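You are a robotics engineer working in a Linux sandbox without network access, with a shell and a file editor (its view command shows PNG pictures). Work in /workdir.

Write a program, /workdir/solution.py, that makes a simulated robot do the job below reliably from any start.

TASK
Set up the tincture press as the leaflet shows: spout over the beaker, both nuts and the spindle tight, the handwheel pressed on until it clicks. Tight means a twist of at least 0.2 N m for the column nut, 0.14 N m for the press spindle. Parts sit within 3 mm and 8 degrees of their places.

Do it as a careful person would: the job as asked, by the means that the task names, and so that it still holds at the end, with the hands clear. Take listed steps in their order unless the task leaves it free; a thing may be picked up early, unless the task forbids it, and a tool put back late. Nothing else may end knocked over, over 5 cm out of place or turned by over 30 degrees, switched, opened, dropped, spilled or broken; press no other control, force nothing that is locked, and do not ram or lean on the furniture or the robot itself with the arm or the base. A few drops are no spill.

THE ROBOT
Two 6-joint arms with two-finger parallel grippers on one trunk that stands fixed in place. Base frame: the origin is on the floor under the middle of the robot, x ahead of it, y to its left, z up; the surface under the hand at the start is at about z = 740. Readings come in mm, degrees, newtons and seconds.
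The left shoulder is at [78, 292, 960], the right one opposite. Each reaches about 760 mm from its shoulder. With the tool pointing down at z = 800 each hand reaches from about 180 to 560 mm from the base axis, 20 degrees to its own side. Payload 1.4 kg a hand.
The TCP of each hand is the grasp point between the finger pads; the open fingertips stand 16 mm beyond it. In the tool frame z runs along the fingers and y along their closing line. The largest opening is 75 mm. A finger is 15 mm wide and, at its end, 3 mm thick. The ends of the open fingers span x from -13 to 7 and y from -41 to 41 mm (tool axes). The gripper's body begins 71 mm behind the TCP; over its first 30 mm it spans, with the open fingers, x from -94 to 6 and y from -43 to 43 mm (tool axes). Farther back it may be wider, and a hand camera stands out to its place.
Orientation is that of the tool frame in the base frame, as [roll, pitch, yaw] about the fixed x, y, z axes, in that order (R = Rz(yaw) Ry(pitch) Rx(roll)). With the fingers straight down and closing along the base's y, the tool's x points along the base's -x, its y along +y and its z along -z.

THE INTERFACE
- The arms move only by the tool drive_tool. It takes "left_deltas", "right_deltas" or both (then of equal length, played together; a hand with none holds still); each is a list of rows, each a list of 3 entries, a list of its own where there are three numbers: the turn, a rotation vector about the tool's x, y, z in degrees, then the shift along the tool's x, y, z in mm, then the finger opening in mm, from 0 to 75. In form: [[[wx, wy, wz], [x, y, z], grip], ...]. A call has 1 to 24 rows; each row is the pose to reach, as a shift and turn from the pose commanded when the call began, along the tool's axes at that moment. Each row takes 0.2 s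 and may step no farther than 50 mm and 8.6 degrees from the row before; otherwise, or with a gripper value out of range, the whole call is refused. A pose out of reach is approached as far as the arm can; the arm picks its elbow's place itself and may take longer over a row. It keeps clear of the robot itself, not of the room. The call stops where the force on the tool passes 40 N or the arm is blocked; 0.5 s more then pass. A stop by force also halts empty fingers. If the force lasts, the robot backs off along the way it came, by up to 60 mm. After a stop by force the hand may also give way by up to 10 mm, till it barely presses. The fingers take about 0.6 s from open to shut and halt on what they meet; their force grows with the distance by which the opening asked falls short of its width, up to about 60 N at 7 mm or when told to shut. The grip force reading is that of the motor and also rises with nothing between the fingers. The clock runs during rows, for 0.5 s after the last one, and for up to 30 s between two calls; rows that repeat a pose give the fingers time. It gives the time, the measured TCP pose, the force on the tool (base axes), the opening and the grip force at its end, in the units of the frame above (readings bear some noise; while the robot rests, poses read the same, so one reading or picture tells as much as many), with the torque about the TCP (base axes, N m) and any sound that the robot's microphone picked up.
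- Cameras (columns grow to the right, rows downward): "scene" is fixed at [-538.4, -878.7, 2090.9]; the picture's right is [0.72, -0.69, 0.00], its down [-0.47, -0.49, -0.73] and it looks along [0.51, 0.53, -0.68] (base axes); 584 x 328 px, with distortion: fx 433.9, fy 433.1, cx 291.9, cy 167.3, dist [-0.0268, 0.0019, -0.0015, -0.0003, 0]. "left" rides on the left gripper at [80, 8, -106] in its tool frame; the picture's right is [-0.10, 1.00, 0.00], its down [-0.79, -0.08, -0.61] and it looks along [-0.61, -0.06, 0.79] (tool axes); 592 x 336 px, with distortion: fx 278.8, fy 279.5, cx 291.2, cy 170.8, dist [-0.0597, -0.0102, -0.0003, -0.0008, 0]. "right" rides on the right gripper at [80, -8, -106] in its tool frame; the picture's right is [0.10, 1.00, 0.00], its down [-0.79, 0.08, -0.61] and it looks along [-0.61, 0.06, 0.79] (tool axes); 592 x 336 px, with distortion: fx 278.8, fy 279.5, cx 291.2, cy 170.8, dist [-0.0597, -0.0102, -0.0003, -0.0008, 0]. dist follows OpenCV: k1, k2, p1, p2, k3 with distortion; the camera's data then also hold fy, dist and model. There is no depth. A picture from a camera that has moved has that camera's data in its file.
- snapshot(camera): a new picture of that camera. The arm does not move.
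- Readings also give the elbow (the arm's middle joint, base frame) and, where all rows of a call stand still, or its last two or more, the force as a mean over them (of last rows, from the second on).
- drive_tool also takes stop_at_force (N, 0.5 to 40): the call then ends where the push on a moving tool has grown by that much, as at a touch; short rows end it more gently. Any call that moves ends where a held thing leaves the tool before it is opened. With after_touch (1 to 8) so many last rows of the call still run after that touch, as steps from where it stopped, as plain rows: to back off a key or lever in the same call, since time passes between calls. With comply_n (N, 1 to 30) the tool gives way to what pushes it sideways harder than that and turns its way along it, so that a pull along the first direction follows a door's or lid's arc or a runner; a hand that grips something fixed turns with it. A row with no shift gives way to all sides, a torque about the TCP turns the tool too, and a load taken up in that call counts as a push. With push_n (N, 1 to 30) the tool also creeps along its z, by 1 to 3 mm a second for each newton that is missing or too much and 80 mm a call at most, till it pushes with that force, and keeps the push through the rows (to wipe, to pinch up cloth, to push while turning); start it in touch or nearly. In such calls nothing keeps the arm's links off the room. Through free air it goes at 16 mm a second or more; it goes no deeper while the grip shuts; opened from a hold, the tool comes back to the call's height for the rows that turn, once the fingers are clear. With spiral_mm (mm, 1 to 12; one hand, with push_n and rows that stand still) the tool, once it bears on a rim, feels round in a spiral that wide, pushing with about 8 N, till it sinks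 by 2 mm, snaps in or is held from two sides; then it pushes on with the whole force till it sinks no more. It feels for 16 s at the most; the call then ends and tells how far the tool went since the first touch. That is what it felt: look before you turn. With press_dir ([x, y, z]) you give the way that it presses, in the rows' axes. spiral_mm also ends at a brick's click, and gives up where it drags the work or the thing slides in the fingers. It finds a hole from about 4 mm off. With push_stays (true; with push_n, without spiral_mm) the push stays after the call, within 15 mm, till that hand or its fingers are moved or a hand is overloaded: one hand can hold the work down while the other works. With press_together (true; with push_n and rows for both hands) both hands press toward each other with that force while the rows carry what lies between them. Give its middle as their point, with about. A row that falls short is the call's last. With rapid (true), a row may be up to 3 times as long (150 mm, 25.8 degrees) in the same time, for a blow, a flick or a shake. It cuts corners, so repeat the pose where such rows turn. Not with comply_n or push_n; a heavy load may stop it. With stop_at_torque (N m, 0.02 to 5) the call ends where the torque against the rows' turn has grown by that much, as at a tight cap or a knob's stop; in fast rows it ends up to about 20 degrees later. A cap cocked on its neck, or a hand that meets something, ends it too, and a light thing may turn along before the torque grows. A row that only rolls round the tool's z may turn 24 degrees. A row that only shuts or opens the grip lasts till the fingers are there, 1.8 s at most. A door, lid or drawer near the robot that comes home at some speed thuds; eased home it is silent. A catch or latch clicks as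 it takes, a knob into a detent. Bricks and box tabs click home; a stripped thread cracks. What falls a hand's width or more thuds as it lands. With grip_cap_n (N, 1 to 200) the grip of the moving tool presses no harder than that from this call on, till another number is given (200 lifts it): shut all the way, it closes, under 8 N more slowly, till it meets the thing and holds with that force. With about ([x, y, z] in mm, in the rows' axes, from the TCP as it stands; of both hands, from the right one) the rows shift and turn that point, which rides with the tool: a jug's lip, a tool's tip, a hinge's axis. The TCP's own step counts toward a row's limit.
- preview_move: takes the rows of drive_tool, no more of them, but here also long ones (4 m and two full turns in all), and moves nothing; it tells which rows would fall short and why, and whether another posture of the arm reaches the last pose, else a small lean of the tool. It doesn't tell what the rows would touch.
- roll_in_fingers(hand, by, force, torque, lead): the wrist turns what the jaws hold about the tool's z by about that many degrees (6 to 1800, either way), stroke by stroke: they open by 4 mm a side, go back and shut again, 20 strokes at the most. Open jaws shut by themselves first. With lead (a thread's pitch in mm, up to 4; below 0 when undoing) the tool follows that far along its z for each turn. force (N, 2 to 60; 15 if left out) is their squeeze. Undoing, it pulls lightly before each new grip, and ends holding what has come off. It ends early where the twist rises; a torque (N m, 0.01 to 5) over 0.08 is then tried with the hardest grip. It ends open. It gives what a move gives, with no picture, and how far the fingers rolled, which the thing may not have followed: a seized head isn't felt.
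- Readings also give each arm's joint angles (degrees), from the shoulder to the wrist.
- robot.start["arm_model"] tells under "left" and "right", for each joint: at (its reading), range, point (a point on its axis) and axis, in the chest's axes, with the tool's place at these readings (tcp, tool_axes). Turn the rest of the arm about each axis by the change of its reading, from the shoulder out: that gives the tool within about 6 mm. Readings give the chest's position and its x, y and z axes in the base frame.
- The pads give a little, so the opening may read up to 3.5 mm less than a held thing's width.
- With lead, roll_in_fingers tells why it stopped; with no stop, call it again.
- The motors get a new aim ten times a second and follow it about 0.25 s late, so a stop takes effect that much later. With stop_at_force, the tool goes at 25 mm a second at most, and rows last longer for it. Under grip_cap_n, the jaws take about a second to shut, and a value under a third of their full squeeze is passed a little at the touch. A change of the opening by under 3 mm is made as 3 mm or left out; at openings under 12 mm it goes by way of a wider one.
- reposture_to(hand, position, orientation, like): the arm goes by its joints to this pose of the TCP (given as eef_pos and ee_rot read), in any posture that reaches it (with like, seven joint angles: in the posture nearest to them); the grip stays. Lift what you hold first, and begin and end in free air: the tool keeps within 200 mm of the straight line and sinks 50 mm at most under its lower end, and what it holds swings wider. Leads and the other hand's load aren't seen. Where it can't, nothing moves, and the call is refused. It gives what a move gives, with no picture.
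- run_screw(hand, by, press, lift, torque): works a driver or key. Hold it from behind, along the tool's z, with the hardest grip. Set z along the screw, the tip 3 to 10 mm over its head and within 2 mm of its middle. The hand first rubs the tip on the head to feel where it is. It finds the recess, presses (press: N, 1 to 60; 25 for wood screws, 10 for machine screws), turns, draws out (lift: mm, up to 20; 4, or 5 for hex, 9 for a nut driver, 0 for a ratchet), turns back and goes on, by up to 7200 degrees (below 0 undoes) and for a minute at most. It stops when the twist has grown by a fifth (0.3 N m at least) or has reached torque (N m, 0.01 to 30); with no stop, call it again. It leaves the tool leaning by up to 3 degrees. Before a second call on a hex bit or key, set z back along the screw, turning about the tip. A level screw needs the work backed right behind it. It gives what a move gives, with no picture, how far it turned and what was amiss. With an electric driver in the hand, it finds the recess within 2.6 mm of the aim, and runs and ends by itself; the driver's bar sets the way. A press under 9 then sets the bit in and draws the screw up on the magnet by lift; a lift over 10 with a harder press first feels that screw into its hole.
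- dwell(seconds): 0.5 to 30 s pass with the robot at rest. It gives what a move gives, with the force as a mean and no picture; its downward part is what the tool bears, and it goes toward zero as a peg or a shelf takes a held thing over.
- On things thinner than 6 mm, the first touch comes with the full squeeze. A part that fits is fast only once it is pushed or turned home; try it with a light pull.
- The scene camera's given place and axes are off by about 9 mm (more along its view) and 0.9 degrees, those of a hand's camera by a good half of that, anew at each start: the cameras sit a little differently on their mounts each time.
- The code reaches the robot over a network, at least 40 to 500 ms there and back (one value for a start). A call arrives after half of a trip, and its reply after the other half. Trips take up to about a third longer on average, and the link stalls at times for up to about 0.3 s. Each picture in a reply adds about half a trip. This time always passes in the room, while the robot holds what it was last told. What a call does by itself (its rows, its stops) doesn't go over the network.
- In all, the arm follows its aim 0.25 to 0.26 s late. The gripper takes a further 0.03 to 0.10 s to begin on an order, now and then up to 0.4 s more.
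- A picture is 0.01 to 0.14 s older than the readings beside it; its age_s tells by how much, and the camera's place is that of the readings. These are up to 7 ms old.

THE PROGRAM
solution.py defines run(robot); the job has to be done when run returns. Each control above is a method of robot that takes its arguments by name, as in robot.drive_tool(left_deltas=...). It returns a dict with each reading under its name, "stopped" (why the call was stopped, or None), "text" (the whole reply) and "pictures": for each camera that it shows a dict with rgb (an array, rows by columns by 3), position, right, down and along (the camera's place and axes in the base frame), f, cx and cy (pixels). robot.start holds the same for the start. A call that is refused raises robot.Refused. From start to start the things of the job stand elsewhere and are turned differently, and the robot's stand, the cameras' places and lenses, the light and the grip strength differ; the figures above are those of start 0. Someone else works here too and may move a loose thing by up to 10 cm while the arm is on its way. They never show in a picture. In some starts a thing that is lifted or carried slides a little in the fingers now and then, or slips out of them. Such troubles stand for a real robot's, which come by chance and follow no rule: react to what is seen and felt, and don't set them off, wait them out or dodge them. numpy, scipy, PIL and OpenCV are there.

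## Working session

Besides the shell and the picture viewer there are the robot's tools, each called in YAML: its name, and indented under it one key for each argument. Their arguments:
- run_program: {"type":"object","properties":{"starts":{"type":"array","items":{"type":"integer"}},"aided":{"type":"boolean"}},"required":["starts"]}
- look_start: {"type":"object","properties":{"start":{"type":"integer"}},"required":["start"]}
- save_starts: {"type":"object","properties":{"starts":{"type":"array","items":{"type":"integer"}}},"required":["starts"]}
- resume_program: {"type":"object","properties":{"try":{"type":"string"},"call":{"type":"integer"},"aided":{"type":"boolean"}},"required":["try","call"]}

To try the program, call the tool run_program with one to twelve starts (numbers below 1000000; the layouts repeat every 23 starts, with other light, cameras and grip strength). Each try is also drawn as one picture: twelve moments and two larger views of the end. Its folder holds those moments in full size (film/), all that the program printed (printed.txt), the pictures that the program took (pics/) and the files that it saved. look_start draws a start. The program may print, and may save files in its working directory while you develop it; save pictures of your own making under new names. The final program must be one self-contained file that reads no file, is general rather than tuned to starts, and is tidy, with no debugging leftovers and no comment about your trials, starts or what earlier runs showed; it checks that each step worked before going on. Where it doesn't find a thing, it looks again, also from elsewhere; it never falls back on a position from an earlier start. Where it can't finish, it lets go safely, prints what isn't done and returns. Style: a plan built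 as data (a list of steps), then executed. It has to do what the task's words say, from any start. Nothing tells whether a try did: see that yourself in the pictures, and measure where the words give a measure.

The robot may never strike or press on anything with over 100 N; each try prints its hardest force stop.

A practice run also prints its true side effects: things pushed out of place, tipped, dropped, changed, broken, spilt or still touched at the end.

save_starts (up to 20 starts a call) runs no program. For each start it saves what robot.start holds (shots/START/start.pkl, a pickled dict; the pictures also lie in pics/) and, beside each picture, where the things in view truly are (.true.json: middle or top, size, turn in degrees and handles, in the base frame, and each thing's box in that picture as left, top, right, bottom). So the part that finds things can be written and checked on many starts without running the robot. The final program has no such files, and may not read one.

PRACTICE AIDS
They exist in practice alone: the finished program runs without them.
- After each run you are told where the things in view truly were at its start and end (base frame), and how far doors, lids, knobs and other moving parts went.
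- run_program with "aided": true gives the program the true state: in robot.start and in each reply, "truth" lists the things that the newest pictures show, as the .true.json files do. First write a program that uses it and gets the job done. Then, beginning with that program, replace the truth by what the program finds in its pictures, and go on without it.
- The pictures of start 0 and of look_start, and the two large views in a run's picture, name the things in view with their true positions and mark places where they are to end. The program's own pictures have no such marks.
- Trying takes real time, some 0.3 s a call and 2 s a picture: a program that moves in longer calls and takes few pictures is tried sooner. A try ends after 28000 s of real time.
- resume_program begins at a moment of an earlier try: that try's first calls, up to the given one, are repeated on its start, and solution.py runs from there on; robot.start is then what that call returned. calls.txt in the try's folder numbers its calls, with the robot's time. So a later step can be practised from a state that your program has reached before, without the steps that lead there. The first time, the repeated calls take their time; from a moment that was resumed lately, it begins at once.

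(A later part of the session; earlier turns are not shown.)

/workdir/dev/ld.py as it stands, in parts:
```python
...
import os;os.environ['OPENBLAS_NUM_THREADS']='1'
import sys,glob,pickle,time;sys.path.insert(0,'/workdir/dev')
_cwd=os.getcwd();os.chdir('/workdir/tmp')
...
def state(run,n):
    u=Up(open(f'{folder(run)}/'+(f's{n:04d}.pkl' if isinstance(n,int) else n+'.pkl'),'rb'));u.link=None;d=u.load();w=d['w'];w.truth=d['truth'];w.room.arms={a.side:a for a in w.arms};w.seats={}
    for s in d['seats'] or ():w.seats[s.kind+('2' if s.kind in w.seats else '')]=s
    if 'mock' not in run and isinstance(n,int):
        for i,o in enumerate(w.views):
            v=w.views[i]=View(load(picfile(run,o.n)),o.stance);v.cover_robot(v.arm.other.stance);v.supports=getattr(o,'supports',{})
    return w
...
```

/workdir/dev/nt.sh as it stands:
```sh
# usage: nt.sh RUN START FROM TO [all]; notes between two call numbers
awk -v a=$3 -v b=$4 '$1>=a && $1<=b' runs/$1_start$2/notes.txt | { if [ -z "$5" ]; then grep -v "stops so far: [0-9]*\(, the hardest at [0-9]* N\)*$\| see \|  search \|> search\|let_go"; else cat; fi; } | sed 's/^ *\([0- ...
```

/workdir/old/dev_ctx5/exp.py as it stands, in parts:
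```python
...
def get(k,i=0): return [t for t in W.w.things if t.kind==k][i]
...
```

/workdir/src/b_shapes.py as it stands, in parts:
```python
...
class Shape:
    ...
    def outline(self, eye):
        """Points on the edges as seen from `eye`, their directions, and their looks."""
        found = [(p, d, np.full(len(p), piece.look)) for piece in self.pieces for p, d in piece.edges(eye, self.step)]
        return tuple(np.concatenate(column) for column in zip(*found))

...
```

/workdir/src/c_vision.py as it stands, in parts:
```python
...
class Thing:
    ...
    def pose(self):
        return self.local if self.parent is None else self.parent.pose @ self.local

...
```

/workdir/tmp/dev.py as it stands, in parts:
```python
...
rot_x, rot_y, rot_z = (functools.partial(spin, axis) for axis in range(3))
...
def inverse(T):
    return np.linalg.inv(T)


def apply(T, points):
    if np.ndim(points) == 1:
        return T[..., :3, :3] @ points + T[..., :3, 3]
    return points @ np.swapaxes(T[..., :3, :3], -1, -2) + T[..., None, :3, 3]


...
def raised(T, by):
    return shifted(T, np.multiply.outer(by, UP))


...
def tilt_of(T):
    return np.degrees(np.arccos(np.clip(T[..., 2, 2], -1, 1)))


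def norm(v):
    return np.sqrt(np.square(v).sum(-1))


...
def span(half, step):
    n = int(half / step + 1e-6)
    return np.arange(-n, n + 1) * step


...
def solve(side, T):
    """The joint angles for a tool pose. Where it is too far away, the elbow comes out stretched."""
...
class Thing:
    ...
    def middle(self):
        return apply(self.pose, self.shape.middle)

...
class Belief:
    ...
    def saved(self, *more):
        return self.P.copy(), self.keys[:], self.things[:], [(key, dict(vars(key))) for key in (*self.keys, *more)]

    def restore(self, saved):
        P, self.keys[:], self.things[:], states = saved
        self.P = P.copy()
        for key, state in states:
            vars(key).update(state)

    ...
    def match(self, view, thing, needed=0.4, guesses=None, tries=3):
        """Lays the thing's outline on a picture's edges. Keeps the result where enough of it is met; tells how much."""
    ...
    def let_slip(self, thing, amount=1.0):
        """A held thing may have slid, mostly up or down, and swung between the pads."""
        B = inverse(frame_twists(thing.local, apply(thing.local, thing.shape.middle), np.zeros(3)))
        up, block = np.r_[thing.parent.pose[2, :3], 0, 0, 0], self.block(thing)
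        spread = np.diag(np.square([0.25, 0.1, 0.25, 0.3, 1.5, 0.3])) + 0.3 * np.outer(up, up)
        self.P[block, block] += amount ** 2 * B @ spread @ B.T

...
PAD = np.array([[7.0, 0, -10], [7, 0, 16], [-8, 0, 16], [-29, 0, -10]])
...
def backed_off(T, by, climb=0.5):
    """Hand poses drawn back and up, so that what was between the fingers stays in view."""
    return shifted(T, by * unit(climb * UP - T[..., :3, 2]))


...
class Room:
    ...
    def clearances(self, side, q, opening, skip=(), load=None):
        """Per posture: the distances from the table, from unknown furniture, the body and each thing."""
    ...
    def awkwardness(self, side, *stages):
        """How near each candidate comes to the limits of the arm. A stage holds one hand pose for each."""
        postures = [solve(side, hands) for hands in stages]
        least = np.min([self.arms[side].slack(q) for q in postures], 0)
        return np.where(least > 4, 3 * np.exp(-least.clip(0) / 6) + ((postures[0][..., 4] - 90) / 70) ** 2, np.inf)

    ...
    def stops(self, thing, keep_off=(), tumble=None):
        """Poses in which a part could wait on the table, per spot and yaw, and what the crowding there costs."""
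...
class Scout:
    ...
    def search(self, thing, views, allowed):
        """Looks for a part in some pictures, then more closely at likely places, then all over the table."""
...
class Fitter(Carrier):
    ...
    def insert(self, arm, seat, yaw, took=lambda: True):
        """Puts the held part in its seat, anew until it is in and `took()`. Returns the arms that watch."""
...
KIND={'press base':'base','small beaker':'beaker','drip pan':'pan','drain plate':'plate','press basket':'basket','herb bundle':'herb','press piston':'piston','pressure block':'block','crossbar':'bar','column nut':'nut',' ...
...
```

```bash
cd /workdir; cat > tmp/t69.py <<'E'
import re,glob,collections,numpy as np
st=collections.defaultdict(list)
for f in sorted(glob.glob('/workdir/runs/02[58]_start*/notes.txt')):
    run=f.split('/')[-2];cur=None
    for l in open(f):
        m=re.search(r' insert ([LR]) (\w+)',l)
        if m:cur=[];st[m[2]].append((run,l.split()[0],m[1],cur))
        m=re.search(r'> touch_down rel\[([^\]]*)\].* t(\d+)/(\d+)',l)
        if m and cur is not None:cur.append((np.array(m[1].split(),float),int(m[2]),int(m[3])))
for k,v in st.items():
    print(k,sorted(len(c) for *_,c in v))
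    for run,n,side,c in v:
        if len(c)>2:print('    ',run,n,side,' '.join(f'({r[0]:.1f},{r[1]:.1f},{r[2]:.0f} t{a}/{b})' for r,a,b in c))
E
python tmp/t69.py; C=170 sh dev/nt.sh 028 61 490 530 all | grep -v "stops so"; python dev/ld.py 028_start61 526:nut 529:nut 547:nut
```

```text
beaker [0, 1, 1, 1, 1, 1, 1, 1, 1, 1, 1, 1, 1, 1, 1, 1, 1, 1, 1, 1, 1, 1, 1, 1, 1, 1, 3]
     025_start48 76 L (3.5,-2.3,8 t1/16) (1.9,5.7,8 t17/14) (2.2,1.6,5 t0/4)
pan [0, 0, 1, 1, 1, 1, 1, 1, 1, 1, 1, 1, 1, 1, 1, 1, 1, 1, 1, 1, 1, 1, 1, 1, 1, 5]
     028_start57 169 R (-0.2,-0.1,3 t0/2) (-0.3,0.0,4 t0/2) (0.0,-1.0,5 t0/2) (-0.8,0.3,4 t0/1) (-1.6,0.1,4 t0/1)
plate [1, 1, 1, 1, 1, 1, 1, 1, 1, 1, 1, 1, 1, 1, 1, 1, 1, 1, 1, 1, 1, 1, 1, 1]
basket [0, 1, 1, 1, 1, 1, 1, 1, 1, 1, 1, 1, 1, 1, 1, 1, 1, 1, 1, 1, 1, 1, 1, 1, 2]
herb [1, 1, 1, 1, 1, 1, 1, 1, 1, 1, 1, 1, 1, 1, 1, 1, 1, 1, 1, 1, 1, 1, 1, 1]
piston [1, 1, 1, 1, 1, 1, 1, 1, 1, 1, 1, 1, 1, 1, 1, 1, 1, 1, 1, 1, 1]
block [1, 1, 1, 1, 1, 1, 1, 1, 1, 1, 1, 1, 1, 1, 1, 1, 1, 1, 1, 1, 1]
bar [1, 1, 1, 1, 1, 1, 1, 1, 1, 1, 1, 1, 1, 1, 1, 1, 2, 2, 2, 2, 2, 6, 6]
     028_start58 577 L (0.3,1.9,28 t0/0) (1.1,0.7,32 t0/1) (1.5,1.1,28 t0/0) (0.5,1.2,27 t0/1) (1.4,1.2,27 t0/1) (-0.9,1.4,27 t0/1)
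     028_start64 411 R (0.2,0.0,23 t1/1) (0.1,1.8,30 t0/0) (-0.2,1.5,29 t0/1) (-0.2,-0.4,26 t1/2) (-0.4,1.1,28 t0/0) (1.9,1.9,28 t0/1)
nut [1, 1, 1, 1, 1, 1, 1, 1, 1, 1, 1, 1, 1, 1, 1, 1, 1, 1, 1, 1, 1, 1, 1, 1, 1, 1, 1, 1, 1, 1, 1, 1, 1, 1, 1, 2, 2, 2, 2, 3, 4, 6, 6, 6]
     025_start47 439 R (-0.2,0.1,7 t0/3) (-0.8,0.7,6 t0/3) (-0.0,1.5,6 t0/3) (-1.1,-1.3,6 t0/3) (-1.2,-0.3,6 t1/3) (1.2,-0.1,9 t1/3)
     025_start62 438 L (0.8,1.5,10 t1/1) (0.3,-0.9,9 t0/1) (2.1,-0.8,8 t0/0)
     028_start61 514 L (-0.3,0.3,12 t1/15) (-0.5,1.1,11 t0/16) (1.0,1.9,14 t1/15) (-1.6,-0.8,13 t1/15) (0.2,1.3,14 t1/15) (-0.1,0.9,13 t1/15)
     028_start61 635 L (-0.6,1.9,14 t1/14) (-0.6,-0.3,13 t1/14) (0.0,0.9,13 t1/14) (-1.5,-0.8,12 t1/13) (-1.7,1.2,13 t1/13) (0.5,-1.2,12 t0/12)
     028_start61 744 L (0.4,0.4,12 t0/11) (0.0,0.5,12 t1/10) (0.1,2.9,12 t0/10) (2.9,-0.7,10 t1/2)
spindle [0, 0, 1, 1, 1, 1, 1, 1, 1, 1, 1, 1, 1, 1, 1, 1, 1, 1, 1, 1, 1, 1, 4]
     025_start51 857 L (0.5,-1.3,36 t1/2) (0.7,-0.6,36 t0/2) (-0.4,-1.3,36 t0/3) (0.6,-0.3,31 t1/1)
wheel [1, 1, 1, 1, 1, 1, 1, 1, 1, 1, 1, 1, 1, 1, 1, 1, 1, 1, 1, 1, 2]
492 see l r base s0.98 e[-6 4 1] z102 t0/0 y0 bar s0.83 e[-6 5 2] z215 t0/0
492 > touch_down rel[0.7 0.1 26.2] tilt0.4 yaw0 bar s0.83 e[-6 5 2] z215 t0/0
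495 see l r base s0.98 e[-6 4 1] z102 t0/0 y0 bar s0.83 e[-6 5 1] z205 t0/1
498 see l r base s0.76 e[-6 4 1] z102 t0/0 y0 bar s0.82 e[-7 5 2] z189 t0/1
498 > ease_down True rel[-0.3 0.3 0.6] tilt0.1 yaw-0 bar s0.82 e[-7 5 2] z189 t0/1 lag[-0.1 1.2 0.2 1.1 -0.1 0.2]
498 > insert reach426 pitch20
499 let_go L
503 see r l base s0.84 e[-6 4 1] z102 t0/0 y0
503 > stack rel[0.1 -0 0.4] tilt0.5 yaw-0 bar s0.82 e[-7 4 2] z189 t1/0
503 DONE 10 bar
503 STEP 11 tighten the first column nut
503 start_thread nut
503 take nut .
506 see l
506 search nut (.) .
506 > search True nut s0.94 e[-6 6 0] z7 t0/0
506 > confirm True nut s0.94 e[-6 6 0] z7 t0/0
506 grasp L nut [0 -0 0]p180 [-6 0 20]p30
508 see l nut s0.94 e[-6 6 0] z7 t0/0
511 see l nut s0.91 e[-6 6 0] z7 t0/0
514 see l nut s0.88 e[-6 7 1] z51 t1/1
514 > grasp True local[6.7 0.8 21.3] open26.7 pitch30 nut s0.88 e[-6 7 1] z51 t1/1
514 insert L nut 82.5 .
518 see l r base s0.81 e[-6 5 1] z102 t0/0 y-0 nut s0.84 e[-6 4 1] z240 t1/1
522 see l r base s0.87 e[-6 5 1] z102 t0/0 y-0 nut s0.66 e[-6 5 2] z212 t1/6
526 see l r base s0.78 e[-6 5 1] z102 t0/0 y-0 nut s0.74 e[-8 3 5] z217 t0/16
529 see l r base s0.87 e[-6 5 1] z102 t0/0 y-0 nut s0.77 e[-8 3 2] z214 t1/15
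529 > touch_down rel[-0.3 0.3 11.9] tilt0.8 yaw82 nut s0.77 e[-8 3 2] z214 t1/15
```

View /workdir/tmp/a.png

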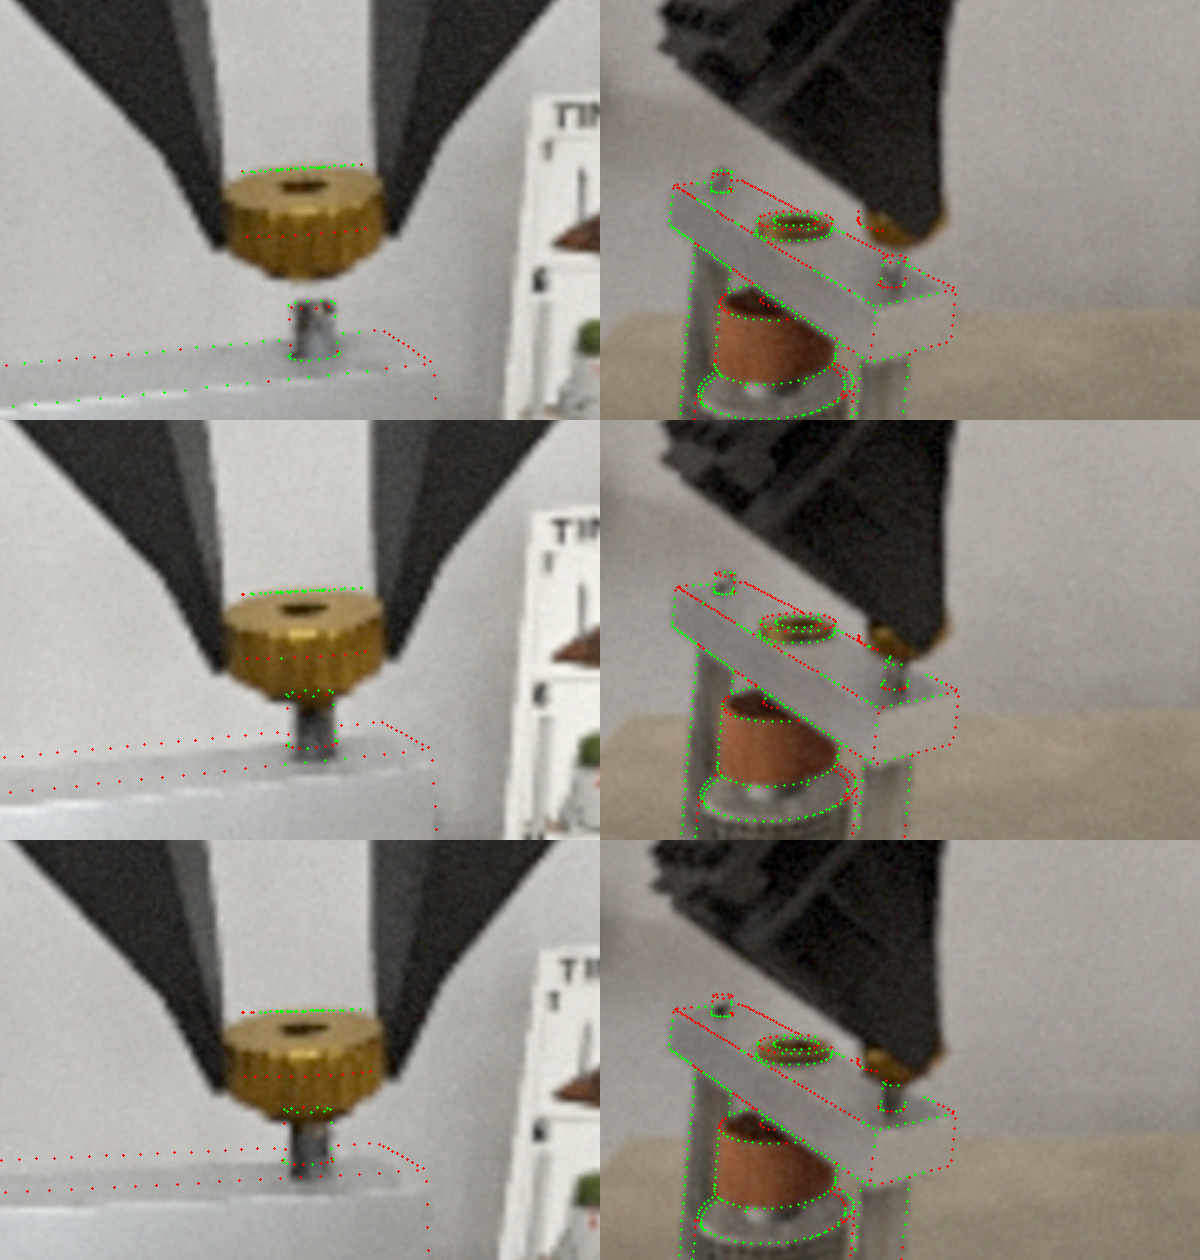

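```bash
cd /workdir; cat > tmp/t70.py <<'E'
import sys;sys.path.insert(0,'/workdir/dev')
from ld import *
w=state('028_start61',628);a=w.arms[0];t=a.held;print(t.local[:3,3],180-tilt_of(inverse(t.local)))
places,cr=w.room.stops(t);print(places.shape,cr.min(1))
g=inverse(t.local)[None]
H=places[...,None,:,:]@g
print(w.room.awkwardness('left',H,raised(H,20),backed_off(H,35),backed_off(H,70)).min((1,2)))
c=w.room.clearances('left',solve('left',H[0,:,0]),48,[t]);print(c[:,0])
print(apply(g[0],PAD))
for n in (526,529,532,547,550,566):
    w=state('028_start61',n);a=w.arms[0];t=a.held;B=w.belief;sv=B.saved();v=w.views[0];base=t.local;out=[]
    for angle in span(24,6):
      for slide in (0,5):
        t.local=pose(rot_y(angle),[0,0,8+slide])@pose(p=[0,0,-8])@base;B.let_slip(t,2)
        s=B.match(v,t,.3);out.append((round(s*len(v.outline(t,w.things)[0])),round(s,2),angle,slide,round(tilt_of(t.pose))));B.restore(sv)
    print(n,[round(x.supports[t],2) for x in w.views],len(v.outline(t,w.things)[0]),sorted(out)[::-1][:5])
E
python tmp/t70.py; grep -n "def outline" -A22 src/c_vision.py;  grep -n "def in_sight" -A14 src/c_vision.py; sed -n 1,60p src/b_shapes.py
```

```text
[ 6.94  1.75 16.08] 52.939695181589116
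(9, 24, 4, 4) [0.04 0.03 0.   0.01 0.12 0.   0.19 0.05 0.01]
[0.07 0.53 0.01 0.01 0.28 0.01 0.25 0.05 0.01]
[-13.49 -13.49 -13.49 -13.49 -13.49 -13.49 -12.85 -11.98 -11.35 -11.08 -11.2  -11.7  -12.49 -13.37 -13.49 -13.49 -13.49 -13.49 -13.49 -13.49 -13.49 -13.49 -13.49 -13.49]
[[-20.81  -0.62  15.8 ]
 [ -0.09  -1.74   0.13]
 [  8.97  -0.79  12.05]
 [  0.94   1.66  44.4 ]]
526 [np.float64(0.74), 0.0] 53 [(48, np.float64(0.87), np.int64(-18), 5, 16), (47, np.float64(0.87), np.int64(-12), 5, 16), (46, np.float64(0.85), np.int64(-6), 5, 15), (45, np.float64(0.82), np.int64(-24), 5, 16), (43, np.float64(0.8), np.int64(-12), 0, 14)]
529 [np.float64(0.77), 0.0] 53 [(49, np.float64(0.91), np.int64(-18), 5, 15), (47, np.float64(0.87), np.int64(-12), 5, 15), (46, np.float64(0.85), np.int64(-6), 5, 13), (44, np.float64(0.82), np.int64(-24), 5, 16), (42, np.float64(0.78), np.int64(0), 5, 1)]
532 [np.float64(0.74), 0.0] 53 [(50, np.float64(0.91), np.int64(-12), 5, 15), (50, np.float64(0.91), np.int64(-18), 5, 16), (48, np.float64(0.89), np.int64(-12), 0, 13), (48, np.float64(0.87), np.int64(-24), 5, 17), (45, np.float64(0.83), np.int64(-6), 5, 14)]
547 [np.float64(0.7), 0.0] 54 [(50, np.float64(0.91), np.int64(-18), 0, 13), (46, np.float64(0.84), np.int64(-18), 5, 15), (46, np.float64(0.83), np.int64(-12), 5, 14), (45, np.float64(0.82), np.int64(-6), 5, 13), (44, np.float64(0.8), np.int64(-24), 5, 17)]
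550 [np.float64(0.7), 0.0] 54 [(49, np.float64(0.89), np.int64(-18), 5, 16), (49, np.float64(0.89), np.int64(-18), 0, 14), (49, np.float64(0.88), np.int64(-24), 5, 17), (48, np.float64(0.87), np.int64(-12), 5, 15), (48, np.float64(0.87), np.int64(-12), 0, 13)]
566 [np.float64(0.7), 0.0] 53 [(47, np.float64(0.87), np.int64(-18), 0, 14), (47, np.float64(0.85), np.int64(-18), 5, 15), (46, np.float64(0.83), np.int64(-12), 5, 14), (46, np.float64(0.83), np.int64(-24), 5, 16), (42, np.float64(0.76), np.int64(-6), 5, 14)]
213:    def outline(self, thing, others=()):
214-        """The edges of a thing that this view should show, in the thing's own frame."""
215-        T = thing.pose
216-        points, directions, looks = thing.shape.outline(apply(inverse(T), self.camera()[:3, 3]))
217-        seen = self.in_sight(apply(T, points), dict.fromkeys([thing, *others]))
218-        return points[seen], directions[seen], looks[seen]
219-
220-
221-def find_mount(views, nominal):
222-    """Where the camera truly sits on the gripper, from the outline of the fingers."""
223-    side = views[0].arm.side
224-    mirror = [1, SIGN[side], 1]
225-
226-    def finger_points(view):
227-        lines = [(line.reshape(2, 3) + [0, np.sign(line[4]) * view.stance.opening / 2, 0]) * mirror
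228-                 for line in FINGER_EDGES]
229-        return (np.concatenate(c) for c in zip(*[segment(a, b, norm(b - a) / 14.5) for a, b in lines]))
230-
231-    def mount(x):
232-        return pose(rot(x[3:]) @ nominal[:3, :3], nominal[:3, 3] + x[:3])
233-
234-    shifts = grid(span(14, 1), span(10, 1), span(14, 1))
235-    score = np.zeros(len(shifts))
199:    def in_sight(self, points, things):
200-        """Which of some points that lie close together the picture shows, unhidden by the things."""
201-        camera = self.camera()
202-        eye, local = camera[:3, 3], apply(inverse(camera), points)
203-        seen = (local[:, 2] > 30) & self.shows(self.project(local), local[:, 2])
204-        sight, size = points.mean(0) - eye, norm(points - points.mean(0)).max()
205-        for thing in things:
206-            to_thing = thing.middle - eye
207-            aside = norm(to_thing - sight * np.clip(to_thing @ sight / (sight @ sight), 0, 1))
208-            if seen.any() and aside < size + thing.shape.radius:
209-                to_local = inverse(thing.pose)
210-                seen[seen] = ~thing.shape.hides(apply(to_local, eye), apply(to_local, points[seen]))
211-        return seen
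212-
213-    def outline(self, thing, others=()):


# ---------------------------------------------------------------- shapes of the parts

# How a line of a part shows in pictures: as a step in colour, a thin stroke, or a blue stripe.
EDGE, WIRE, STRIPE = range(3)


def circle(r, z, at, step):
    n = max(10, int(2 * math.pi * r / step))
    a = (np.arange(n) + 0.5) * 2 * math.pi / n
    return (np.c_[at[0] + r * np.cos(a), at[1] + r * np.sin(a), np.full(n, z)],
            np.c_[-np.sin(a), np.cos(a), np.zeros(n)])


def segment(a, b, step):
    a, b = np.asarray(a, float), np.asarray(b, float)
    n = max(2, int(norm(b - a) / step))
    return a + (b - a) * ((np.arange(n) + 0.5) / n)[:, None], np.tile((b - a) / norm(b - a), (n, 1))


@dataclass
class Drum:
    """A cylinder along the part's z. `shows` names its plain edges: top, bottom, sides."""
    r: float
    z0: float
    z1: float
    shows: str = "tbs"
    at: tuple = (0.0, 0.0)
    hollow: bool = False
    look = EDGE

    def edges(self, eye, step):
        found = [circle(self.r, z, self.at, step) for z, key in ((self.z1, "t"), (self.z0, "b")) if key in self.shows]
        if "s" in self.shows:
            away = eye[:2] - self.at
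            half = math.degrees(math.acos(min(1.0, self.r / max(norm(away), 1e-6))))
            for angle in (bearing(away) - half, bearing(away) + half):
                foot = np.r_[self.at, 0.0] + self.r * heading(angle)
                found.append(segment(foot + self.z0 * UP, foot + self.z1 * UP, step))
        return found

    def hides(self, points, rays, near):
        o = points[:, :2] - self.at
        a, b = (rays[:, :2] ** 2).sum(1), (o * rays[:, :2]).sum(1)
        disc = b * b - a * ((o * o).sum(1) - (self.r - 0.3) ** 2)
        root = np.sqrt(np.maximum(disc, 0))
        enter, leave = (-b - root) / a, (-b + root) / a
        za, zb = (self.z0 + 0.3 - points[:, 2]) / rays[:, 2], (self.z1 - 0.3 - points[:, 2]) / rays[:, 2]
        low, high = np.maximum(np.minimum(za, zb), near), np.minimum(np.maximum(za, zb), 1)
        if self.hollow:
            return (disc > 0) & (((enter > low) & (enter < high)) | ((leave > low) & (leave < high)))
        return (disc > 0) & (np.maximum(enter, low) < np.minimum(leave, high))

    def distance(self, points):
        radial = norm(points[:, :2] - self.at) - self.r
        if self.hollow:
            radial = np.abs(radial + 0.7) - 0.7
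        axial = np.maximum(self.z0 - points[:, 2], points[:, 2] - self.z1)
        return np.hypot(np.maximum(radial, 0), np.maximum(axial, 0)) + np.minimum(np.maximum(radial, axial), 0)
```

```bash
cd /workdir; cat > tmp/t71.py <<'E'
import sys;sys.path.insert(0,'/workdir/dev')
from ld import *
for n in (514,518,522,526,529,532,*range(533,630)):
    if not os.path.exists(f'/workdir/runs/028_start61/s{n:04d}.pkl'):continue
    w=state('028_start61',n);a=w.arms[0];t=a.held
    tr=min([x for x in w.truth if KIND.get(x['name'])=='nut'],key=lambda x:norm(x['centre']-t.middle))
    print(n,'hand',round(180-tilt_of(a.pose)),'belief',round(tilt_of(t.pose)),'true',tr['tilt'],t.local[:3,3].round(1),round(t.middle[2]-740),tr['centre'][2]-740,[round(v.supports[t],2) for v in w.views])
    if n>575:break
E
python tmp/t71.py
```

```text
514 hand 30 belief 1 true 1 [ 6.7  0.8 21.3] 52 51.0 [np.float64(0.88)]
518 hand 31 belief 1 true 1 [ 7.2  0.7 20.5] 241 240.0 [np.float64(0.84), np.float64(0.71)]
522 hand 31 belief 1 true 6 [ 6.9  0.7 20.8] 214 212.0 [np.float64(0.44), np.float64(0.66)]
526 hand 53 belief 0 true 16 [ 7.8  1.  15.1] 222 217.0 [np.float64(0.74), 0.0]
529 hand 53 belief 1 true 15 [ 7.8  1.1 15.1] 216 214.0 [np.float64(0.77), 0.0]
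532 hand 53 belief 0 true 16 [ 7.8  1.3 15. ] 218 214.0 [np.float64(0.74), 0.0]
535 hand 53 belief 1 true 16 [ 7.1  1.3 15.8] 222 218.0 [np.float64(0.77), np.float64(0.42)]
538 hand 53 belief 0 true 16 [ 7.1  1.4 15.8] 218 215.0 [np.float64(0.72), 0.0]
541 hand 53 belief 0 true 16 [ 7.1  1.5 15.9] 218 215.0 [np.float64(0.72), 0.0]
544 hand 53 belief 1 true 16 [ 7.1  1.5 15.9] 219 217.0 [np.float64(0.69), np.float64(0.33)]
547 hand 53 belief 0 true 16 [ 7.1  1.5 15.9] 216 214.0 [np.float64(0.7), 0.0]
550 hand 53 belief 0 true 16 [ 7.   1.5 15.9] 216 214.0 [np.float64(0.7), 0.0]
554 hand 53 belief 0 true 16 [ 7.   1.6 15.9] 225 221.0 [np.float64(0.7), 0.0]
557 hand 53 belief 1 true 16 [ 7.   1.6 15.9] 218 216.0 [np.float64(0.69), 0.0]
560 hand 53 belief 0 true 16 [ 7.   1.6 15.9] 218 216.0 [np.float64(0.7), 0.0]
563 hand 54 belief 1 true 16 [ 7.   1.7 15.9] 223 219.0 [np.float64(0.69), 0.0]
566 hand 53 belief 1 true 15 [ 7.   1.7 16. ] 218 214.0 [np.float64(0.7), 0.0]
569 hand 54 belief 1 true 16 [ 7.   1.7 16. ] 218 214.0 [np.float64(0.7), 0.0]
572 hand 53 belief 0 true 15 [ 7.1  1.7 16. ] 224 220.0 [np.float64(0.72), 0.0]
575 hand 53 belief 1 true 15 [ 7.   1.7 16. ] 218 215.0 [np.float64(0.7), 0.0]
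578 hand 53 belief 1 true 16 [ 7.   1.7 16. ] 222 218.0 [np.float64(0.72), 0.0]
```

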